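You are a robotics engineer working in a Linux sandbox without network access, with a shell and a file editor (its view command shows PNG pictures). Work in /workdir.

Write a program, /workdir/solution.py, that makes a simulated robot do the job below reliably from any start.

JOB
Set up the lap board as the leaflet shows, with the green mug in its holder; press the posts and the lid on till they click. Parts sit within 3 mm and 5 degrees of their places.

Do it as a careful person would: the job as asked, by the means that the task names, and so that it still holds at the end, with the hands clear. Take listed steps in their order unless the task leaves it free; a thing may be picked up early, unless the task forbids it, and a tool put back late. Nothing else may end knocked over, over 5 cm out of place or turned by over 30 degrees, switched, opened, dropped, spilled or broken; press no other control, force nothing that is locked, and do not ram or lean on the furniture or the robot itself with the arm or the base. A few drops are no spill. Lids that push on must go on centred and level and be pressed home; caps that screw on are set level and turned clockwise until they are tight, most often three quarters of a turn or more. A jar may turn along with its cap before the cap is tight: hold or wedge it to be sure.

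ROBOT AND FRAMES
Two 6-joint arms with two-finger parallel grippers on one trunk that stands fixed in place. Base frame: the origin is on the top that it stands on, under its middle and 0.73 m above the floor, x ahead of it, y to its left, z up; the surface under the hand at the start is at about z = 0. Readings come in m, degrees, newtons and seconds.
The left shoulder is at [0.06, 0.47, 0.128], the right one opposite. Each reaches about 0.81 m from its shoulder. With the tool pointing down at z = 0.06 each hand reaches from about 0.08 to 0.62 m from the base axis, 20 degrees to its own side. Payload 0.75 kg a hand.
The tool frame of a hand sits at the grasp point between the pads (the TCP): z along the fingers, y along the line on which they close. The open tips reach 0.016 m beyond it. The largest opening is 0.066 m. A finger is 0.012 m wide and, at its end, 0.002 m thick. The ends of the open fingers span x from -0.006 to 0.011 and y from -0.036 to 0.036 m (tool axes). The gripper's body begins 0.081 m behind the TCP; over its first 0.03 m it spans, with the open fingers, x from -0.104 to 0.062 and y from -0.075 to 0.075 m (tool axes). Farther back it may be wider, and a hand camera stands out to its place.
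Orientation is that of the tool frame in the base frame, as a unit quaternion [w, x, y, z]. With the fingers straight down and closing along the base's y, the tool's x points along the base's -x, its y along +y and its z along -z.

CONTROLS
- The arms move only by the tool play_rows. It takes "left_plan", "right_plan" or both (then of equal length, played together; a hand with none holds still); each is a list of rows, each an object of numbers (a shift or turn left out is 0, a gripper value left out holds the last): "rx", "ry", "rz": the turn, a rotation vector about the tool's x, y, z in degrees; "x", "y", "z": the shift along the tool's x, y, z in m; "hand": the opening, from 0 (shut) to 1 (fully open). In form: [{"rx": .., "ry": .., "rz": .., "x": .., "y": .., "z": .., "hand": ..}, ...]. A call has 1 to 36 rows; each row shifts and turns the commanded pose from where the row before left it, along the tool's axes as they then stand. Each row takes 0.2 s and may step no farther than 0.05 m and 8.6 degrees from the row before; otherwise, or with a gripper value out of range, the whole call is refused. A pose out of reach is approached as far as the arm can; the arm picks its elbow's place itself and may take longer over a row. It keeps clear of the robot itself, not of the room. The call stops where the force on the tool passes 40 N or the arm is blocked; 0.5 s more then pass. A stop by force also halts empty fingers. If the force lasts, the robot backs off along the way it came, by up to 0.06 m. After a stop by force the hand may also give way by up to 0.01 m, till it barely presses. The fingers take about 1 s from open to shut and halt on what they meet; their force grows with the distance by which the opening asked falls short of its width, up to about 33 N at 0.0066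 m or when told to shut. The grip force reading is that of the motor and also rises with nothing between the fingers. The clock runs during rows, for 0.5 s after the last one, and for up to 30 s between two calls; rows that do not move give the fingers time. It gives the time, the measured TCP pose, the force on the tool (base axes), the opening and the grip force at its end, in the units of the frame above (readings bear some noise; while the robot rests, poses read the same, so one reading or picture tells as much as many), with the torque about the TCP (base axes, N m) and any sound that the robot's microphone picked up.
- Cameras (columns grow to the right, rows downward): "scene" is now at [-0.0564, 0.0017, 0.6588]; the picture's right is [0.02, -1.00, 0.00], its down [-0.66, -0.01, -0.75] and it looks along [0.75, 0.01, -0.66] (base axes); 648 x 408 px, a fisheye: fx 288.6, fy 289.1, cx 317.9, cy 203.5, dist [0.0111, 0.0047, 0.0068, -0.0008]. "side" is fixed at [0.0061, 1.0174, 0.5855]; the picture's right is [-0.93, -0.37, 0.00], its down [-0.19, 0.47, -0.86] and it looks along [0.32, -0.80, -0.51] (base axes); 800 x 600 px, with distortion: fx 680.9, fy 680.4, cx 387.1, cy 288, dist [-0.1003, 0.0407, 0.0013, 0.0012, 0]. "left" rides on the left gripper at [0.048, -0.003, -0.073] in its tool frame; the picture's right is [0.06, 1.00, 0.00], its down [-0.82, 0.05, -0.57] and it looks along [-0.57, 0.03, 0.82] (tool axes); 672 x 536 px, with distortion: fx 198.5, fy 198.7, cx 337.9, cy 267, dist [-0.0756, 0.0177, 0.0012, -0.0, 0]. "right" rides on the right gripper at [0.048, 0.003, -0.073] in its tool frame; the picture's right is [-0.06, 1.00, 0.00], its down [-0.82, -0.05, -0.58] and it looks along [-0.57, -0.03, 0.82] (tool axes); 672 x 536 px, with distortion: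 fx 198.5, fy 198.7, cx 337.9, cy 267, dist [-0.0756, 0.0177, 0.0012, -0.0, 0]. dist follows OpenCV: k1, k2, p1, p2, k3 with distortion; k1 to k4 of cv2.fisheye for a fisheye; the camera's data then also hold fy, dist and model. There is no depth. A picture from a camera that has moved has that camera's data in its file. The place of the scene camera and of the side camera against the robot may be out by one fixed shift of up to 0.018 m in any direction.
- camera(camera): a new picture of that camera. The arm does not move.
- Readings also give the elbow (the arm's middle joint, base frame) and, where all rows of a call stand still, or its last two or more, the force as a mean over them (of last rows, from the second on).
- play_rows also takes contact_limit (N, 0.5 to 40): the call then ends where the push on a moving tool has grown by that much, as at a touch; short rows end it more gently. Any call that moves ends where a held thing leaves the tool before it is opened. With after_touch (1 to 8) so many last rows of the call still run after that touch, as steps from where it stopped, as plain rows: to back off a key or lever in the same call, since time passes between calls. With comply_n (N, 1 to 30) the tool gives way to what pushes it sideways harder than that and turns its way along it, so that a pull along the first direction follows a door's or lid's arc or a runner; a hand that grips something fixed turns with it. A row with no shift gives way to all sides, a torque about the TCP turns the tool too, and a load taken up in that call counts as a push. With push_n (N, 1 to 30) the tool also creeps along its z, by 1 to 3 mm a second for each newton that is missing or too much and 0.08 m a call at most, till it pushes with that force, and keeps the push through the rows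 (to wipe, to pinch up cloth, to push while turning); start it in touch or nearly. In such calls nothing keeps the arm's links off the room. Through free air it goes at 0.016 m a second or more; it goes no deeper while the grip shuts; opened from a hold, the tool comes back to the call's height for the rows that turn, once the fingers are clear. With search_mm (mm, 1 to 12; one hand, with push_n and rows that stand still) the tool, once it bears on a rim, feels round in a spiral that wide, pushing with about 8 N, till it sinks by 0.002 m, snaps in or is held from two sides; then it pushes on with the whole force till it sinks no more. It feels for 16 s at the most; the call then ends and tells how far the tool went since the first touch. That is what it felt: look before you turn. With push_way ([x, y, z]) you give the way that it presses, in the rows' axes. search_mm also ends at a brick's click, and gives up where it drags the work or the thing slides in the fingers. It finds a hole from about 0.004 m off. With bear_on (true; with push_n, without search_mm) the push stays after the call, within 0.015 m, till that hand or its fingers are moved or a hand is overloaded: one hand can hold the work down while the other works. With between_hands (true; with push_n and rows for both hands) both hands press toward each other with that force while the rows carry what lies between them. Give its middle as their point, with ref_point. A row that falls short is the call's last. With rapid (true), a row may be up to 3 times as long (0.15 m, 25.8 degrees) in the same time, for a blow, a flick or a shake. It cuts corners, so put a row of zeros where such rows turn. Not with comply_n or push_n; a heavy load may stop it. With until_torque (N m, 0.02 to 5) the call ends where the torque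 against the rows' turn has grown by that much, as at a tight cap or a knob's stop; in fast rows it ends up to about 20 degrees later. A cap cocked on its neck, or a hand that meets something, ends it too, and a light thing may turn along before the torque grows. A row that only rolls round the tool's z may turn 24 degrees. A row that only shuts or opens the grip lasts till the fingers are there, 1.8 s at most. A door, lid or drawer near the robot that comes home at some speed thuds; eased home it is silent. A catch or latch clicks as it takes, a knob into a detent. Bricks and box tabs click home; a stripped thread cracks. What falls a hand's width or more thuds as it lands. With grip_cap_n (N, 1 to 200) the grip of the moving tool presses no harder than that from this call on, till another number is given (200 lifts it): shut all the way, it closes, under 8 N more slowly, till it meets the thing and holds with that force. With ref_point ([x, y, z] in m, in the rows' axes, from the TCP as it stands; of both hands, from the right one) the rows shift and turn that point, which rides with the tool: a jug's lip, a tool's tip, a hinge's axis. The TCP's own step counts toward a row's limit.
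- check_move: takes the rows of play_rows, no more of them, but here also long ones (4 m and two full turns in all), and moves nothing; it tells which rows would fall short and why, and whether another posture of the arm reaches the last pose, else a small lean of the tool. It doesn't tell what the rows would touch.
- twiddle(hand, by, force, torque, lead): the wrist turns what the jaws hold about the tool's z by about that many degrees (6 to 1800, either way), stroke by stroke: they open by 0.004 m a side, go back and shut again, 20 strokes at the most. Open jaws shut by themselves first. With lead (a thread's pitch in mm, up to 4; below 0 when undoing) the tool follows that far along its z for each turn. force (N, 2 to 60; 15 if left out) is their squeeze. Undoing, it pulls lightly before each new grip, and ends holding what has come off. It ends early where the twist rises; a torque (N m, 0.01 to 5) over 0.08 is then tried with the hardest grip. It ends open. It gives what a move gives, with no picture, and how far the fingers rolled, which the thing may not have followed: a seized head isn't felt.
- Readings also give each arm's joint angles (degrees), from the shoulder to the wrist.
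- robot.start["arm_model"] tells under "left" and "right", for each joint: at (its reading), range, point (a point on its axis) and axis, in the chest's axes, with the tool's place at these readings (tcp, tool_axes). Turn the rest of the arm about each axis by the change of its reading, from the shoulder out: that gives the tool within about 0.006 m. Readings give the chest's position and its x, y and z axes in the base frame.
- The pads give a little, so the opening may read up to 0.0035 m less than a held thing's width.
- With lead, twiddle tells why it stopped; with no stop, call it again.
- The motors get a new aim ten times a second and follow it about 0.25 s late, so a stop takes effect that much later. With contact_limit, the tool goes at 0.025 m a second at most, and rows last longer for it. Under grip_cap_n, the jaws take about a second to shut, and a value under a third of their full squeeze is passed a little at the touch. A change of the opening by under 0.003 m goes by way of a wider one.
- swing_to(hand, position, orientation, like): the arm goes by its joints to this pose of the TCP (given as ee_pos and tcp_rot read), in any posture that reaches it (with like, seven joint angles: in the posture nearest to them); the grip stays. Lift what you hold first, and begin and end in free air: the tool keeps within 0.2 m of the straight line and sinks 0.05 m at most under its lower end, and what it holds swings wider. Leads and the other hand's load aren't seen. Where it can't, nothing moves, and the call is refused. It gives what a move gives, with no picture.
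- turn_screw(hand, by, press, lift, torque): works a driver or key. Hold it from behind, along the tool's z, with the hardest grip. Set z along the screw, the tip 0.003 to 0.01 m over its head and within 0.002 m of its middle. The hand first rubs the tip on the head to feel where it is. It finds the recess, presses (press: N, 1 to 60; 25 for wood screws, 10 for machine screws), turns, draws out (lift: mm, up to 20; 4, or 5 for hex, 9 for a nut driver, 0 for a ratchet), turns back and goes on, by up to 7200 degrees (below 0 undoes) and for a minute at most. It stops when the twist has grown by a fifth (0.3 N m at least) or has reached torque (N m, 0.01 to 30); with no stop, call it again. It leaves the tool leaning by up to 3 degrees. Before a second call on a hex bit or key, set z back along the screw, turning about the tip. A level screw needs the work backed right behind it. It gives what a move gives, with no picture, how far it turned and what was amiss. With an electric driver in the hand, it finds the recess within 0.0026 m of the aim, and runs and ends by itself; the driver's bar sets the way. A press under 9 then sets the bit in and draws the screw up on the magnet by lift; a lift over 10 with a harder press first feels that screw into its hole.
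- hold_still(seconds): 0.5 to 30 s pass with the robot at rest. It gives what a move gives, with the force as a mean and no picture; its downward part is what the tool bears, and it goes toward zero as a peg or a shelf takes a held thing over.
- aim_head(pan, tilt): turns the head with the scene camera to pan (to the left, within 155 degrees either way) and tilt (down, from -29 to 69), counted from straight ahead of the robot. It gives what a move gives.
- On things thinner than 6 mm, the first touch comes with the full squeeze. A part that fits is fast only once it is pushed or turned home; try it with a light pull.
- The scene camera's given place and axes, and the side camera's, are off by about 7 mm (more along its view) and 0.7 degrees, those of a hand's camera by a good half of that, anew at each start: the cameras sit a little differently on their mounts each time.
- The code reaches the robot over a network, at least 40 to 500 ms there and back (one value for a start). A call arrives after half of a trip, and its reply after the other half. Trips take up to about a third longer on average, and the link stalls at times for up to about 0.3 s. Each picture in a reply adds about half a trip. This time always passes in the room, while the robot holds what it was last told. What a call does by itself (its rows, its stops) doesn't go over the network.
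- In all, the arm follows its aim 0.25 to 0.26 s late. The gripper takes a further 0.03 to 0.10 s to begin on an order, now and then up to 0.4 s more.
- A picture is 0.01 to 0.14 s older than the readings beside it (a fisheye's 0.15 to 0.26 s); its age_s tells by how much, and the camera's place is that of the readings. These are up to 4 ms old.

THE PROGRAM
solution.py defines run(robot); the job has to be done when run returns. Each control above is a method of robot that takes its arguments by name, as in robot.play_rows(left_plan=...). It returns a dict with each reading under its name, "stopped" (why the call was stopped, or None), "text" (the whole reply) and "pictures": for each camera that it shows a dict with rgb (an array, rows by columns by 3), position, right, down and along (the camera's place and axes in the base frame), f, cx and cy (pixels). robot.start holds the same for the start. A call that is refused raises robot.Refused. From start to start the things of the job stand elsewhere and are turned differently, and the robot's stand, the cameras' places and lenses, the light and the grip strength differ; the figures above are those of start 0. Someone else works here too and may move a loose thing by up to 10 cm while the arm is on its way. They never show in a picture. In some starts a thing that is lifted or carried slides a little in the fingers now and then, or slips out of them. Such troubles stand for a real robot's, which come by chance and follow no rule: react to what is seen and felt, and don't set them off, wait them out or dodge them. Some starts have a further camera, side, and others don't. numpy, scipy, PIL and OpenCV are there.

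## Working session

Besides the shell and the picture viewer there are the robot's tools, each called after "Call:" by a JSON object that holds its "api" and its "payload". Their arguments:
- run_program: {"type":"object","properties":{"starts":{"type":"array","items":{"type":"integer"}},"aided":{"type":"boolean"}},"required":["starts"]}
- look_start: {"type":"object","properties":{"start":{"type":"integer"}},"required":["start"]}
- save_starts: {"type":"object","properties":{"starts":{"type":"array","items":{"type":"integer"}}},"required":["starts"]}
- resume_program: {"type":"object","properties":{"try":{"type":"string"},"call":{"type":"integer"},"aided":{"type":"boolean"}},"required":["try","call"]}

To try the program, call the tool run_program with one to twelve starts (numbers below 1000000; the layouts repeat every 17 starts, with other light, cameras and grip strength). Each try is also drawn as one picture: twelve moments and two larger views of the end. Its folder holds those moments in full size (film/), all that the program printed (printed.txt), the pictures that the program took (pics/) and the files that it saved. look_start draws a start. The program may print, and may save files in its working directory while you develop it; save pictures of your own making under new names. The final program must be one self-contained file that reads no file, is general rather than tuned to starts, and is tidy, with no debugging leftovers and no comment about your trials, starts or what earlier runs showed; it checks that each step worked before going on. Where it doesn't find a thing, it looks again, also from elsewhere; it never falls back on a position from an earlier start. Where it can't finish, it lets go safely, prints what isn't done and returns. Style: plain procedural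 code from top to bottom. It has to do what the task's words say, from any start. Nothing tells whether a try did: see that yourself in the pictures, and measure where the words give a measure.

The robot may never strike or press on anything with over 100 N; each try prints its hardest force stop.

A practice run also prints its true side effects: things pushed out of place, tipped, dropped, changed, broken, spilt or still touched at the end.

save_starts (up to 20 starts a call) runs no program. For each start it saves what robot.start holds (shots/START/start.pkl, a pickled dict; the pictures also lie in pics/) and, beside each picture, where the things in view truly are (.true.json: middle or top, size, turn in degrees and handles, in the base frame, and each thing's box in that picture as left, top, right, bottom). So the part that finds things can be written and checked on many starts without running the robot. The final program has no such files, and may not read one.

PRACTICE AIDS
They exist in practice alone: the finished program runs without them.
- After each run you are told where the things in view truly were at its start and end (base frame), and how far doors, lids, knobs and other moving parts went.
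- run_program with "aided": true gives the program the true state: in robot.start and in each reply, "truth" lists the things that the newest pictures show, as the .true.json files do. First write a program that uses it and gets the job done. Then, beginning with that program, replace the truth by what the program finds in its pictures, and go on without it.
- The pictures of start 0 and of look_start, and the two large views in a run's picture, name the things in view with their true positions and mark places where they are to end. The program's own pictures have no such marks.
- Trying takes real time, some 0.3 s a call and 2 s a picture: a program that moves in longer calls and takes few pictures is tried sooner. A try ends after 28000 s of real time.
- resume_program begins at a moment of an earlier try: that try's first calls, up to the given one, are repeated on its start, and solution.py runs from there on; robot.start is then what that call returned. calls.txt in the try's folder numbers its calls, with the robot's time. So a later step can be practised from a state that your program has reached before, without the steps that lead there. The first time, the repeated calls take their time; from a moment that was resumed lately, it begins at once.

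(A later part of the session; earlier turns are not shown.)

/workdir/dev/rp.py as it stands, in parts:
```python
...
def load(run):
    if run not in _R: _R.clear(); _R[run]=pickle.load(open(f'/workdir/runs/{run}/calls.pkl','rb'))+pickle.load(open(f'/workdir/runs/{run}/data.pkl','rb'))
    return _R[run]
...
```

Call:
{"api": "run_program", "payload": {"starts": [119,123,124,125,126,127,128,129,130,131,132,133], "aided": true}}

```text
start 119: the program ran to its end; ended at 721 s after 486 calls; force stops 0; side effects: none; picture: runs/018_start119/film.png
truly, at the start (base frame, m): lap board middle [0.297, 0.054, 0.014], turned -179.0 degrees; holder ring middle [0.47, 0.519, 0.008], turned 31.0 degrees; grip pad middle [0.502, -0.334, 0.006], turned -47.0 degrees; trial mug middle [0.403, -0.169, 0.063], turned 132.0 degrees; long straw middle [0.344, -0.337, 0.1], turned -92.0 degrees; scoop bowl middle [0.277, 0.293, 0.023], turned -2.0 degrees; pill cup middle [0.498, 0.39, 0.019], turned -41.0 degrees; thick-handled spoon middle [0.227, -0.207, 0.013], turned 178.0 degrees; holder post middle [0.193, 0.39, 0.04], turned 113.0 degrees; holder post middle [0.202, 0.21, 0.04], turned 85.0 degrees; holder post middle [0.389, 0.313, 0.04], turned 128.0 degrees; mug lid middle [0.158, -0.304, 0.016], turned -70.0 degrees; leaflet middle [0.604, 0.074, 0.133], turned -90.0 degrees; straw block middle [0.344, -0.337, 0.023], turned -92.0 degrees
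truly, at the end (base frame, m): lap board middle [0.297, 0.054, 0.014], turned -179.0 degrees; holder ring middle [0.208, 0.046, 0.084], turned -59.0 degrees; grip pad middle [0.199, 0.041, 0.024], turned 5.0 degrees; trial mug middle [0.199, 0.04, 0.092], turned -159.0 degrees; long straw middle [0.199, 0.041, 0.128], turned -47.0 degrees; scoop bowl middle [0.396, 0.023, 0.041], turned 51.0 degrees; pill cup middle [0.3, -0.017, 0.037], turned -91.0 degrees; thick-handled spoon middle [0.356, 0.128, 0.031], turned -179.0 degrees; holder post middle [0.149, 0.068, 0.058], turned 123.0 degrees; holder post middle [0.248, 0.07, 0.058], turned 146.0 degrees; holder post middle [0.2, -0.017, 0.058], turned 42.0 degrees; mug lid middle [0.199, 0.04, 0.163], turned -4.0 degrees; straw block middle [0.346, -0.337, 0.023], turned -92.0 degrees; cutlery grip middle [0.35, -0.726, 0.054], turned -99.0 degrees
The lap board is set up.

start 123: the program ran to its end; ended at 1023 s after 645 calls; force stops 0; side effects: none; picture: runs/018_start123/film.png
truly, at the start (base frame, m): lap board middle [0.196, -0.028, 0.014], turned 86.0 degrees; holder ring middle [0.445, 0.415, 0.008], turned 88.0 degrees; grip pad middle [0.431, -0.454, 0.006], turned 106.0 degrees; trial mug middle [0.503, -0.326, 0.063], turned 141.0 degrees; long straw middle [0.329, -0.374, 0.1], turned -67.0 degrees; scoop bowl middle [0.338, 0.247, 0.023], turned -69.0 degrees; pill cup middle [0.169, 0.239, 0.019], turned -113.0 degrees; thick-handled spoon middle [0.322, -0.268, 0.013], turned 0.0 degrees; holder post middle [0.279, 0.405, 0.04], turned 74.0 degrees; holder post middle [0.474, 0.272, 0.04], turned -143.0 degrees; holder post middle [0.158, 0.383, 0.04], turned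 45.0 degrees; mug lid middle [0.142, -0.301, 0.016], turned -75.0 degrees; straw block middle [0.329, -0.374, 0.023], turned -67.0 degrees; leaflet middle [0.541, -0.025, 0.133], turned -89.0 degrees; cutlery grip middle [0.35, -0.826, 0.054], turned -99.0 degrees
truly, at the end (base frame, m): lap board middle [0.127, 0.096, 0.014], turned 124.0 degrees; holder ring middle [0.061, 0.181, 0.084], turned 4.0 degrees; grip pad middle [0.062, 0.171, 0.024], turned -141.0 degrees; trial mug middle [0.062, 0.17, 0.092], turned -148.0 degrees; long straw middle [0.063, 0.171, 0.128], turned 85.0 degrees; scoop bowl middle [0.155, -0.005, 0.041], turned -65.0 degrees; pill cup middle [0.069, 0.056, 0.037], turned -125.0 degrees; thick-handled spoon middle [0.222, 0.087, 0.031], turned 124.0 degrees; holder post middle [0.113, 0.146, 0.058], turned 17.0 degrees; holder post middle [0.015, 0.138, 0.058], turned 146.0 degrees; holder post middle [0.057, 0.227, 0.058], turned -1.0 degrees; mug lid middle [0.062, 0.17, 0.163], turned 59.0 degrees; straw block middle [0.329, -0.375, 0.023], turned -67.0 degrees
Trouble: the board is not where it was
Trouble: stopped in row 17 (left hand): the held thing left the tool; the commanded pose is now the measured one
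Trouble: the post is not where it was
Trouble: the post is not where it was
Trouble: the board is not where it was
The lap board is set up.

start 124: the program ran to its end; ended at 727 s after 485 calls; force stops 0; side effects: none; picture: runs/018_start124/film.png
truly, at the start (base frame, m): lap board middle [0.258, 0.083, 0.014], turned 90.0 degrees; holder ring middle [0.333, 0.545, 0.008], turned 7.0 degrees; grip pad middle [0.263, -0.423, 0.006], turned -155.0 degrees; trial mug middle [0.129, -0.265, 0.063], turned -132.0 degrees; long straw middle [0.365, -0.292, 0.1], turned -100.0 degrees; scoop bowl middle [0.394, 0.357, 0.023], turned -88.0 degrees; pill cup middle [0.202, 0.406, 0.019], turned -76.0 degrees; thick-handled spoon middle [0.261, -0.135, 0.013], turned 1.0 degrees; holder post middle [0.447, 0.199, 0.04], turned 47.0 degrees; holder post middle [0.429, 0.133, 0.04], turned -67.0 degrees; holder post middle [0.462, 0.489, 0.04], turned 56.0 degrees; mug lid middle [0.261, -0.241, 0.016], turned -102.0 degrees; straw block middle [0.365, -0.292, 0.023], turned -100.0 degrees; leaflet middle [0.587, 0.128, 0.133], turned -91.0 degrees
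truly, at the end (base frame, m): lap board middle [0.258, 0.083, 0.014], turned 90.0 degrees; holder ring middle [0.252, 0.192, 0.084], turned -30.0 degrees; grip pad middle [0.246, 0.181, 0.024], turned 153.0 degrees; trial mug middle [0.247, 0.182, 0.092], turned -122.0 degrees; long straw middle [0.247, 0.183, 0.128], turned 13.0 degrees; scoop bowl middle [0.223, -0.016, 0.041], turned 171.0 degrees; pill cup middle [0.188, 0.08, 0.037], turned -126.0 degrees; thick-handled spoon middle [0.329, 0.023, 0.031], turned 90.0 degrees; holder post middle [0.189, 0.182, 0.058], turned 76.0 degrees; holder post middle [0.275, 0.231, 0.058], turned -107.0 degrees; holder post middle [0.274, 0.132, 0.058], turned -4.0 degrees; mug lid middle [0.247, 0.182, 0.163], turned 3.0 degrees; straw block middle [0.364, -0.293, 0.023], turned -100.0 degrees; cutlery grip middle [0.35, -0.726, 0.054], turned -99.0 degrees
The lap board is set up.

start 125: the program ran to its end; ended at 814 s after 502 calls; force stops 0; side effects: none; picture: runs/018_start125/film.png
truly, at the start (base frame, m): lap board middle [0.341, 0.006, 0.014], turned -96.0 degrees; holder ring middle [0.115, 0.319, 0.008], turned 115.0 degrees; grip pad middle [0.337, -0.487, 0.006], turned -7.0 degrees; trial mug middle [0.404, -0.381, 0.063], turned 61.0 degrees; long straw middle [0.249, -0.436, 0.1], turned -93.0 degrees; scoop bowl middle [0.365, 0.301, 0.023], turned -120.0 degrees; pill cup middle [0.555, 0.267, 0.019], turned -39.0 degrees; thick-handled spoon middle [0.307, -0.229, 0.013], turned -3.0 degrees; holder post middle [0.361, 0.456, 0.04], turned 127.0 degrees; holder post middle [0.077, 0.045, 0.04], turned 21.0 degrees; holder post middle [0.51, 0.331, 0.04], turned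 73.0 degrees; mug lid middle [0.276, -0.345, 0.016], turned -6.0 degrees; leaflet middle [0.596, -0.037, 0.133], turned -88.0 degrees; straw block middle [0.249, -0.436, 0.023], turned -93.0 degrees
truly, at the end (base frame, m): lap board middle [0.341, 0.007, 0.014], turned -96.0 degrees; holder ring middle [0.352, -0.093, 0.084], turned -97.0 degrees; grip pad middle [0.342, -0.091, 0.024], turned 130.0 degrees; trial mug middle [0.341, -0.092, 0.092], turned 74.0 degrees; long straw middle [0.342, -0.091, 0.128], turned -51.0 degrees; scoop bowl middle [0.387, 0.103, 0.041], turned 172.0 degrees; pill cup middle [0.409, 0.002, 0.037], turned -86.0 degrees; thick-handled spoon middle [0.276, 0.074, 0.031], turned -97.0 degrees; holder post middle [0.319, -0.04, 0.058], turned -3.0 degrees; holder post middle [0.398, -0.098, 0.058], turned -45.0 degrees; holder post middle [0.308, -0.138, 0.058], turned 27.0 degrees; mug lid middle [0.341, -0.092, 0.163], turned 8.0 degrees; straw block middle [0.249, -0.436, 0.023], turned -93.0 degrees
Trouble: stopped in row 9 (left hand): the held thing left the tool; the commanded pose is now the measured one
The lap board is set up.

start 126: the program ran to its end; ended at 723 s after 510 calls; force stops 0; side effects: none; picture: runs/018_start126/film.png
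truly, at the start (base frame, m): lap board middle [0.337, -0.03, 0.014], turned -89.0 degrees; holder ring middle [0.408, 0.459, 0.008], turned -126.0 degrees; grip pad middle [0.36, -0.354, 0.006], turned -10.0 degrees; trial mug middle [0.211, -0.448, 0.063], turned -51.0 degrees; long straw middle [0.215, -0.327, 0.1], turned -101.0 degrees; scoop bowl middle [0.369, 0.268, 0.023], turned 86.0 degrees; pill cup middle [0.469, 0.264, 0.019], turned 81.0 degrees; thick-handled spoon middle [0.311, -0.252, 0.013], turned -4.0 degrees; holder post middle [0.175, 0.343, 0.04], turned 100.0 degrees; holder post middle [0.194, 0.228, 0.04], turned 64.0 degrees; holder post middle [0.139, 0.018, 0.04], turned 1.0 degrees; mug lid middle [0.555, -0.402, 0.016], turned 54.0 degrees; leaflet middle [0.576, -0.007, 0.133], turned -89.0 degrees; straw block middle [0.215, -0.327, 0.023], turned -101.0 degrees; cutlery grip middle [0.35, -0.826, 0.054], turned -99.0 degrees
truly, at the end (base frame, m): lap board middle [0.337, -0.029, 0.014], turned -89.0 degrees; holder ring middle [0.362, -0.127, 0.084], turned -89.0 degrees; grip pad middle [0.351, -0.128, 0.024], turned 19.0 degrees; trial mug middle [0.351, -0.128, 0.092], turned 97.0 degrees; long straw middle [0.351, -0.127, 0.128], turned -89.0 degrees; scoop bowl middle [0.37, 0.073, 0.041], turned 110.0 degrees; pill cup middle [0.407, -0.027, 0.037], turned 22.0 degrees; thick-handled spoon middle [0.264, 0.031, 0.031], turned -89.0 degrees; holder post middle [0.321, -0.078, 0.058], turned 70.0 degrees; holder post middle [0.407, -0.126, 0.058], turned -29.0 degrees; holder post middle [0.323, -0.177, 0.058], turned 20.0 degrees; mug lid middle [0.351, -0.128, 0.163], turned 93.0 degrees; straw block middle [0.215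, -0.328, 0.023], turned -101.0 degrees
Trouble: stopped in row 13 (right hand): the held thing left the tool; the commanded pose is now the measured one
The lap board is set up.

start 127: the program ran to its end; ended at 756 s after 508 calls; force stops 0; side effects: none; picture: runs/018_start127/film.png
truly, at the start (base frame, m): lap board middle [0.349, 0.074, 0.014], turned -88.0 degrees; holder ring middle [0.213, 0.555, 0.008], turned 105.0 degrees; grip pad middle [0.264, -0.295, 0.006], turned -126.0 degrees; trial mug middle [0.244, -0.423, 0.063], turned 35.0 degrees; long straw middle [0.364, -0.301, 0.1], turned -80.0 degrees; scoop bowl middle [0.307, 0.388, 0.023], turned -96.0 degrees; pill cup middle [0.499, 0.33, 0.019], turned -123.0 degrees; thick-handled spoon middle [0.303, -0.164, 0.013], turned -1.0 degrees; holder post middle [0.105, 0.117, 0.04], turned -167.0 degrees; holder post middle [0.529, 0.261, 0.04], turned -157.0 degrees; holder post middle [0.432, 0.455, 0.04], turned -55.0 degrees; mug lid middle [0.12, -0.183, 0.016], turned -93.0 degrees; leaflet middle [0.589, -0.039, 0.133], turned -90.0 degrees; straw block middle [0.364, -0.301, 0.023], turned -80.0 degrees
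truly, at the end (base frame, m): lap board middle [0.349, 0.074, 0.014], turned -88.0 degrees; holder ring middle [0.375, -0.024, 0.084], turned -88.0 degrees; grip pad middle [0.364, -0.025, 0.024], turned -114.0 degrees; trial mug middle [0.364, -0.025, 0.092], turned 170.0 degrees; long straw middle [0.363, -0.026, 0.128], turned -57.0 degrees; scoop bowl middle [0.38, 0.176, 0.041], turned -83.0 degrees; pill cup middle [0.418, 0.077, 0.037], turned -71.0 degrees; thick-handled spoon middle [0.275, 0.131, 0.031], turned -88.0 degrees; holder post middle [0.338, -0.074, 0.058], turned 176.0 degrees; holder post middle [0.334, 0.025, 0.058], turned 165.0 degrees; holder post middle [0.421, -0.021, 0.058], turned -113.0 degrees; mug lid middle [0.364, -0.025, 0.163], turned -91.0 degrees; straw block middle [0.364, -0.301, 0.023], turned -80.0 degrees; cutlery grip middle [0.35, -0.726, 0.054], turned -99.0 degrees
Trouble: stopped in row 8 (right hand): the held thing left the tool; the commanded pose is now the measured one
The lap board is set up.

start 128: the program ran to its end; ended at 682 s after 486 calls; force stops 0; side effects: none; picture: runs/018_start128/film.png
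truly, at the start (base frame, m): lap board middle [0.36, 0.082, 0.014], turned -88.0 degrees; holder ring middle [0.381, 0.563, 0.008], turned 76.0 degrees; grip pad middle [0.324, -0.266, 0.006], turned -34.0 degrees; trial mug middle [0.197, -0.354, 0.063], turned 119.0 degrees; long straw middle [0.333, -0.382, 0.1], turned -104.0 degrees; scoop bowl middle [0.255, 0.359, 0.023], turned -89.0 degrees; pill cup middle [0.444, 0.353, 0.019], turned -99.0 degrees; thick-handled spoon middle [0.482, -0.256, 0.013], turned 143.0 degrees; holder post middle [0.277, 0.476, 0.04], turned 98.0 degrees; holder post middle [0.125, 0.128, 0.04], turned 136.0 degrees; holder post middle [0.161, 0.298, 0.04], turned -144.0 degrees; mug lid middle [0.092, -0.186, 0.016], turned -68.0 degrees; leaflet middle [0.612, 0.067, 0.133], turned -92.0 degrees; straw block middle [0.333, -0.382, 0.023], turned -104.0 degrees
truly, at the end (base frame, m): lap board middle [0.359, 0.083, 0.014], turned -88.0 degrees; holder ring middle [0.369, -0.006, 0.084], turned 32.0 degrees; grip pad middle [0.373, -0.015, 0.024], turned -23.0 degrees; trial mug middle [0.374, -0.016, 0.092], turned -158.0 degrees; long straw middle [0.375, -0.015, 0.128], turned -66.0 degrees; scoop bowl middle [0.391, 0.184, 0.041], turned -50.0 degrees; pill cup middle [0.428, 0.088, 0.037], turned -46.0 degrees; thick-handled spoon middle [0.285, 0.14, 0.031], turned -89.0 degrees; holder post middle [0.348, -0.065, 0.058], turned -50.0 degrees; holder post middle [0.431, -0.013, 0.058], turned 88.0 degrees; holder post middle [0.344, 0.034, 0.058], turned -82.0 degrees; mug lid middle [0.374, -0.016, 0.163], turned -95.0 degrees; straw block middle [0.332, -0.383, 0.023], turned -104.0 degrees; cutlery grip middle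 [0.35, -0.726, 0.054], turned -99.0 degrees
The lap board is set up.

start 129: the program ran to its end; ended at 667 s after 437 calls; force stops 0; side effects: none; picture: runs/018_start129/film.png
truly, at the start (base frame, m): lap board middle [0.262, -0.005, 0.014], turned 165.0 degrees; holder ring middle [0.412, 0.464, 0.008], turned 123.0 degrees; grip pad middle [0.196, -0.489, 0.006], turned 146.0 degrees; trial mug middle [0.353, -0.352, 0.063], turned -83.0 degrees; long straw middle [0.464, -0.353, 0.1], turned -55.0 degrees; scoop bowl middle [0.295, 0.292, 0.023], turned -98.0 degrees; pill cup middle [0.427, 0.281, 0.019], turned -31.0 degrees; thick-handled spoon middle [0.289, -0.236, 0.013], turned -4.0 degrees; holder post middle [0.273, 0.488, 0.04], turned 168.0 degrees; holder post middle [0.093, 0.188, 0.04], turned -125.0 degrees; holder post middle [0.054, 0.247, 0.04], turned -95.0 degrees; mug lid middle [0.086, -0.297, 0.016], turned -23.0 degrees; leaflet middle [0.593, -0.015, 0.133], turned -86.0 degrees; straw block middle [0.464, -0.353, 0.023], turned -55.0 degrees
truly, at the end (base frame, m): lap board middle [0.262, -0.005, 0.014], turned 165.0 degrees; holder ring middle [0.161, -0.002, 0.084], turned 165.0 degrees; grip pad middle [0.163, 0.008, 0.024], turned -139.0 degrees; trial mug middle [0.164, 0.008, 0.092], turned -18.0 degrees; long straw middle [0.164, 0.007, 0.128], turned 1.0 degrees; scoop bowl middle [0.35, -0.064, 0.041], turned -52.0 degrees; pill cup middle [0.246, -0.074, 0.037], turned -75.0 degrees; thick-handled spoon middle [0.337, 0.049, 0.031], turned 165.0 degrees; holder post middle [0.124, 0.049, 0.058], turned 123.0 degrees; holder post middle [0.149, -0.046, 0.058], turned -149.0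 degrees; holder post middle [0.219, 0.024, 0.058], turned -10.0 degrees; mug lid middle [0.164, 0.008, 0.163], turned -48.0 degrees; straw block middle [0.462, -0.353, 0.023], turned -55.0 degrees
The lap board is set up.

start 130: the program ran to its end; ended at 622 s after 450 calls; force stops 0; side effects: none; picture: runs/018_start130/film.png
truly, at the start (base frame, m): lap board middle [0.329, 0.061, 0.014], turned -92.0 degrees; holder ring middle [0.42, 0.53, 0.008], turned 53.0 degrees; grip pad middle [0.123, -0.35, 0.006], turned -45.0 degrees; trial mug middle [0.472, -0.29, 0.063], turned 40.0 degrees; long straw middle [0.353, -0.38, 0.1], turned -70.0 degrees; scoop bowl middle [0.064, 0.163, 0.023], turned 17.0 degrees; pill cup middle [0.356, 0.298, 0.019], turned -139.0 degrees; thick-handled spoon middle [0.135, -0.181, 0.013], turned 108.0 degrees; holder post middle [0.436, 0.332, 0.04], turned -108.0 degrees; holder post middle [0.145, 0.281, 0.04], turned 59.0 degrees; holder post middle [0.34, 0.413, 0.04], turned -118.0 degrees; mug lid middle [0.347, -0.273, 0.016], turned 15.0 degrees; leaflet middle [0.581, 0.107, 0.133], turned -88.0 degrees; straw block middle [0.353, -0.38, 0.023], turned -70.0 degrees
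truly, at the end (base frame, m): lap board middle [0.329, 0.061, 0.014], turned -92.0 degrees; holder ring middle [0.333, -0.028, 0.084], turned 28.0 degrees; grip pad middle [0.337, -0.037, 0.024], turned -46.0 degrees; trial mug middle [0.337, -0.036, 0.092], turned 89.0 degrees; long straw middle [0.337, -0.037, 0.128], turned -30.0 degrees; scoop bowl middle [0.367, 0.16, 0.041], turned 94.0 degrees; pill cup middle [0.397, 0.061, 0.037], turned -49.0 degrees; thick-handled spoon middle [0.259, 0.123, 0.031], turned -92.0 degrees; holder post middle [0.308, -0.086, 0.058], turned 170.0 degrees; holder post middle [0.311, 0.013, 0.058], turned 75.0 degrees; holder post middle [0.395, -0.039, 0.058], turned -149.0 degrees; mug lid middle [0.337, -0.036, 0.163], turned 32.0 degrees; straw block middle [0.353, -0.379, 0.023], turned -70.0 degrees; cutlery grip middle [0.35, -0.726, 0.054], turned -99.0 degrees
The lap board is set up.

start 131: the program ran to its end; ended at 695 s after 498 calls; force stops 0; side effects: none; picture: runs/018_start131/film.png
truly, at the start (base frame, m): lap board middle [0.268, 0.08, 0.014], turned 2.0 degrees; holder ring middle [0.112, 0.315, 0.008], turned 153.0 degrees; grip pad middle [0.096, -0.344, 0.006], turned 166.0 degrees; trial mug middle [0.391, -0.4, 0.063], turned -136.0 degrees; long straw middle [0.393, -0.267, 0.1], turned -113.0 degrees; scoop bowl middle [0.359, 0.37, 0.023], turned -86.0 degrees; pill cup middle [0.524, 0.395, 0.019], turned -81.0 degrees; thick-handled spoon middle [0.309, -0.111, 0.013], turned -1.0 degrees; holder post middle [0.48, 0.32, 0.04], turned 85.0 degrees; holder post middle [0.198, 0.565, 0.04], turned 168.0 degrees; holder post middle [0.271, 0.504, 0.04], turned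 -15.0 degrees; mug lid middle [0.095, -0.174, 0.016], turned -2.0 degrees; straw block middle [0.393, -0.267, 0.023], turned -113.0 degrees; cutlery grip middle [0.35, -0.726, 0.054], turned -99.0 degrees; cutlery grip middle [0.35, -0.794, 0.054], turned -94.0 degrees; cutlery grip middle [0.35, -0.862, 0.054], turned -84.0 degrees
truly, at the end (base frame, m): lap board middle [0.268, 0.08, 0.014], turned 2.0 degrees; holder ring middle [0.375, 0.09, 0.084], turned -118.0 degrees; grip pad middle [0.366, 0.096, 0.024], turned -67.0 degrees; trial mug middle [0.365, 0.094, 0.092], turned -95.0 degrees; long straw middle [0.366, 0.094, 0.128], turned -2.0 degrees; scoop bowl middle [0.167, 0.11, 0.041], turned -72.0 degrees; pill cup middle [0.262, 0.15, 0.037], turned 110.0 degrees; thick-handled spoon middle [0.211, 0.005, 0.031], turned 2.0 degrees; holder post middle [0.416, 0.069, 0.058], turned 38.0 degrees; holder post middle [0.318, 0.065, 0.058], turned -9.0 degrees; holder post middle [0.364, 0.153, 0.058], turned -33.0 degrees; mug lid middle [0.365, 0.094, 0.163], turned 36.0 degrees; cutlery grip middle [0.35, -0.726, 0.054], turned -99.0 degrees; straw block middle [0.393, -0.267, 0.023], turned -113.0 degrees
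Trouble: stopped in row 10 (left hand): the held thing left the tool; the commanded pose is now the measured one
The lap board is set up.

start 132: the program ran to its end; ended at 794 s after 469 calls; force stops 0; side effects: none; picture: runs/018_start132/film.png
truly, at the start (base frame, m): lap board middle [0.349, -0.039, 0.014], turned -86.0 degrees; holder ring middle [0.332, 0.47, 0.008], turned 141.0 degrees; grip pad middle [0.08, -0.15, 0.006], turned -5.0 degrees; trial mug middle [0.356, -0.326, 0.063], turned 175.0 degrees; long straw middle [0.401, -0.45, 0.1], turned -80.0 degrees; scoop bowl middle [0.368, 0.262, 0.023], turned 56.0 degrees; pill cup middle [0.092, 0.152, 0.019], turned 146.0 degrees; thick-handled spoon middle [0.183, -0.33, 0.013], turned -161.0 degrees; holder post middle [0.263, 0.328, 0.04], turned 3.0 degrees; holder post middle [0.499, 0.21, 0.04], turned -176.0 degrees; holder post middle [0.116, -0.001, 0.04], turned 176.0 degrees; mug lid middle [0.287, -0.518, 0.016], turned 62.0 degrees; leaflet middle [0.601, -0.031, 0.133], turned -89.0 degrees; straw block middle [0.401, -0.45, 0.023], turned -80.0 degrees
truly, at the end (base frame, m): lap board middle [0.349, -0.039, 0.014], turned -86.0 degrees; holder ring middle [0.363, -0.146, 0.084], turned 154.0 degrees; grip pad middle [0.367, -0.136, 0.024], turned -51.0 degrees; trial mug middle [0.369, -0.135, 0.092], turned -148.0 degrees; long straw middle [0.369, -0.136, 0.128], turned -52.0 degrees; scoop bowl middle [0.376, 0.064, 0.041], turned 0.0 degrees; pill cup middle [0.418, -0.032, 0.037], turned 160.0 degrees; thick-handled spoon middle [0.273, 0.016, 0.031], turned -86.0 degrees; holder post middle [0.425, -0.131, 0.058], turned -93.0 degrees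; holder post middle [0.336, -0.089, 0.058], turned -172.0 degrees; holder post middle [0.343, -0.187, 0.058], turned -150.0 degrees; mug lid middle [0.369, -0.135, 0.163], turned 116.0 degrees; straw block middle [0.4, -0.449, 0.023], turned -80.0 degrees
The lap board is set up.

start 133: the program ran to its end; ended at 719 s after 508 calls; force stops 0; side effects: none; picture: runs/018_start133/film.png
truly, at the start (base frame, m): lap board middle [0.34, -0.025, 0.014], turned -87.0 degrees; holder ring middle [0.25, 0.442, 0.008], turned 68.0 degrees; grip pad middle [0.272, -0.465, 0.006], turned 163.0 degrees; trial mug middle [0.051, -0.173, 0.063], turned -60.0 degrees; long straw middle [0.376, -0.458, 0.1], turned -114.0 degrees; scoop bowl middle [0.317, 0.261, 0.023], turned -93.0 degrees; pill cup middle [0.389, 0.429, 0.019], turned -39.0 degrees; thick-handled spoon middle [0.306, -0.253, 0.013], turned 0.0 degrees; holder post middle [0.427, 0.351, 0.04], turned -55.0 degrees; holder post middle [0.195, 0.233, 0.04], turned -53.0 degrees; holder post middle [0.499, 0.2, 0.04], turned -28.0 degrees; mug lid middle [0.218, -0.356, 0.016], turned -108.0 degrees; leaflet middle [0.61, -0.075, 0.133], turned -89.0 degrees
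truly, at the end (base frame, m): lap board middle [0.34, -0.025, 0.014], turned -87.0 degrees; holder ring middle [0.368, -0.122, 0.084], turned -87.0 degrees; grip pad middle [0.357, -0.122, 0.024], turned -105.0 degrees; trial mug middle [0.358, -0.123, 0.092], turned -115.0 degrees; long straw middle [0.358, -0.122, 0.128], turned -64.0 degrees; scoop bowl middle [0.368, 0.077, 0.041], turned -63.0 degrees; pill cup middle [0.409, -0.02, 0.037], turned -103.0 degrees; thick-handled spoon middle [0.264, 0.029, 0.031], turned -87.0 degrees; holder post middle [0.326, -0.075, 0.058], turned -92.0 degrees; holder post middle [0.414, -0.119, 0.058], turned -151.0 degrees; holder post middle [0.332, -0.174, 0.058], turned -65.0 degrees; mug lid middle [0.358, -0.123, 0.163], turned -61.0 degrees; straw block middle [0.376, -0.458, 0.023], turned -114.0 degrees
Trouble: stopped in row 9 (right hand): the held thing left the tool; the commanded pose is now the measured one
Trouble: the left hand does not get to its place
Trouble: the right hand does not get to its place
The lap board is set up.
```

```bash
cd /workdir && export OMP_NUM_THREADS=1 OPENBLAS_NUM_THREADS=1 && python dev/an.py 018; python - <<'E'
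import pickle
moves,views=pickle.load(open('runs/018_start123/data.pkl','rb')); last=None
for v in views:
    for t in v['truth']:
        if t['name']=='lap board':
            k=(t['centre'][:2],t['yaw'])
            if k!=last: print(v['n'],v['arm'],k)
            last=k
E
```

```text
018_start119 pad 0.7 mug 0.3 straw 0.7 bowl 2.6 cup 1.1 spoon 1.0 lid 0.3 posts(3) 0.3 F (10, '176', 'post')
       pick spoon x2, plan spoon x2, seat spoon x2 RELAY@421
018_start123 pad 0.8 mug 0.4 straw 1.5 bowl 1.1 cup 1.7 spoon 1.8 lid 0.4 posts(3) 0.3 F (15, '381', 'ring')
       pick post x8, plan post x10, seat post x6, seat straw x2 IS_FAST@151 [the board is not where it was]@159 [stopped in row 17 (left hand): the held thing left the tool;]@162 [the post is not where it was]@174 HUNT@180 [the post is not where it was]@197 [the board is not where it was]@222 settle9@526 RELAY@543
018_start124 pad 0.5 mug 1.0 straw 1.7 bowl 0.8 cup 1.8 spoon 0.5 lid 1.0 posts(3) 0.4 F (9, '348', 'straw')
       pick mug x2, plan mug x2, seat mug x2 RELAY@216
018_start125 pad 1.0 mug 0.8 straw 1.0 bowl 0.9 cup 1.7 spoon 0.5 lid 0.8 posts(3) 0.5 F (9, '201', 'post')
       pick post x4, plan post x4 thud@172 [stopped in row 9 (left hand): the held thing left the tool; ]@172 settle9@443
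018_start126 pad 1.2 mug 1.2 straw 0.6 bowl 1.6 cup 1.0 spoon 1.4 lid 1.2 posts(3) 0.4 F (11, '290', 'mug')
       pick mug x2, plan mug x2 thud@249 [stopped in row 13 (right hand): the held thing left the tool]@249 settle10@287
018_start127 pad 1.7 mug 1.7 straw 3.0 bowl 0.6 cup 1.8 spoon 0.6 lid 1.7 posts(3) 0.4 F (10, '227', 'ring')
       pick lid x2, plan lid x2 [stopped in row 8 (right hand): the held thing left the tool;]@301
018_start128 pad 1.4 mug 1.4 straw 0.8 bowl 0.5 cup 1.1 spoon 0.4 lid 1.4 posts(3) 0.5 F (10, '474', 'spoon')
018_start129 pad 1.4 mug 1.0 straw 2.0 bowl 0.9 cup 1.1 spoon 1.4 lid 1.0 posts(3) 0.4 F (9, '421', 'spoon')
        settle9@248 settle9@425
018_start130 pad 1.0 mug 1.7 straw 1.0 bowl 0.2 cup 2.1 spoon 0.2 lid 1.7 posts(3) 0.2 F (8, '145', 'post')
       plan ring x2
018_start131 pad 0.4 mug 1.9 straw 1.7 bowl 1.3 cup 1.8 spoon 0.9 lid 1.9 posts(3) 0.5 F (9, '262', 'mug')
       pick post x4, plan post x4 thud@100 [stopped in row 10 (left hand): the held thing left the tool;]@100
018_start132 pad 1.1 mug 1.2 straw 1.0 bowl 0.7 cup 0.6 spoon 0.5 lid 1.2 posts(3) 0.5 F (9, '208', 'ring')
       plan straw x2
018_start133 pad 0.7 mug 0.8 straw 0.8 bowl 1.1 cup 0.8 spoon 1.4 lid 0.8 posts(3) 0.6 F (16, '217', 'ring')
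       pick pad x2, plan pad x2, pick ring x2, plan ring x2, pick lid x2, plan lid x2 thud@66 [stopped in row 9 (right hand): the held thing left the tool;]@66 [the left hand does not get to its place]@219 [the right hand does not get to its place]@314
9 None ([0.196, -0.028], 86.0)
156 left ([0.192, -0.024], 87.0)
159 left ([0.19, -0.025], 88.0)
170 None ([0.137, 0.037], 96.0)
197 left ([0.127, 0.07], 118.0)
207 left ([0.128, 0.07], 118.0)
219 left ([0.128, 0.094], 125.0)
299 left ([0.127, 0.096], 124.0)
```

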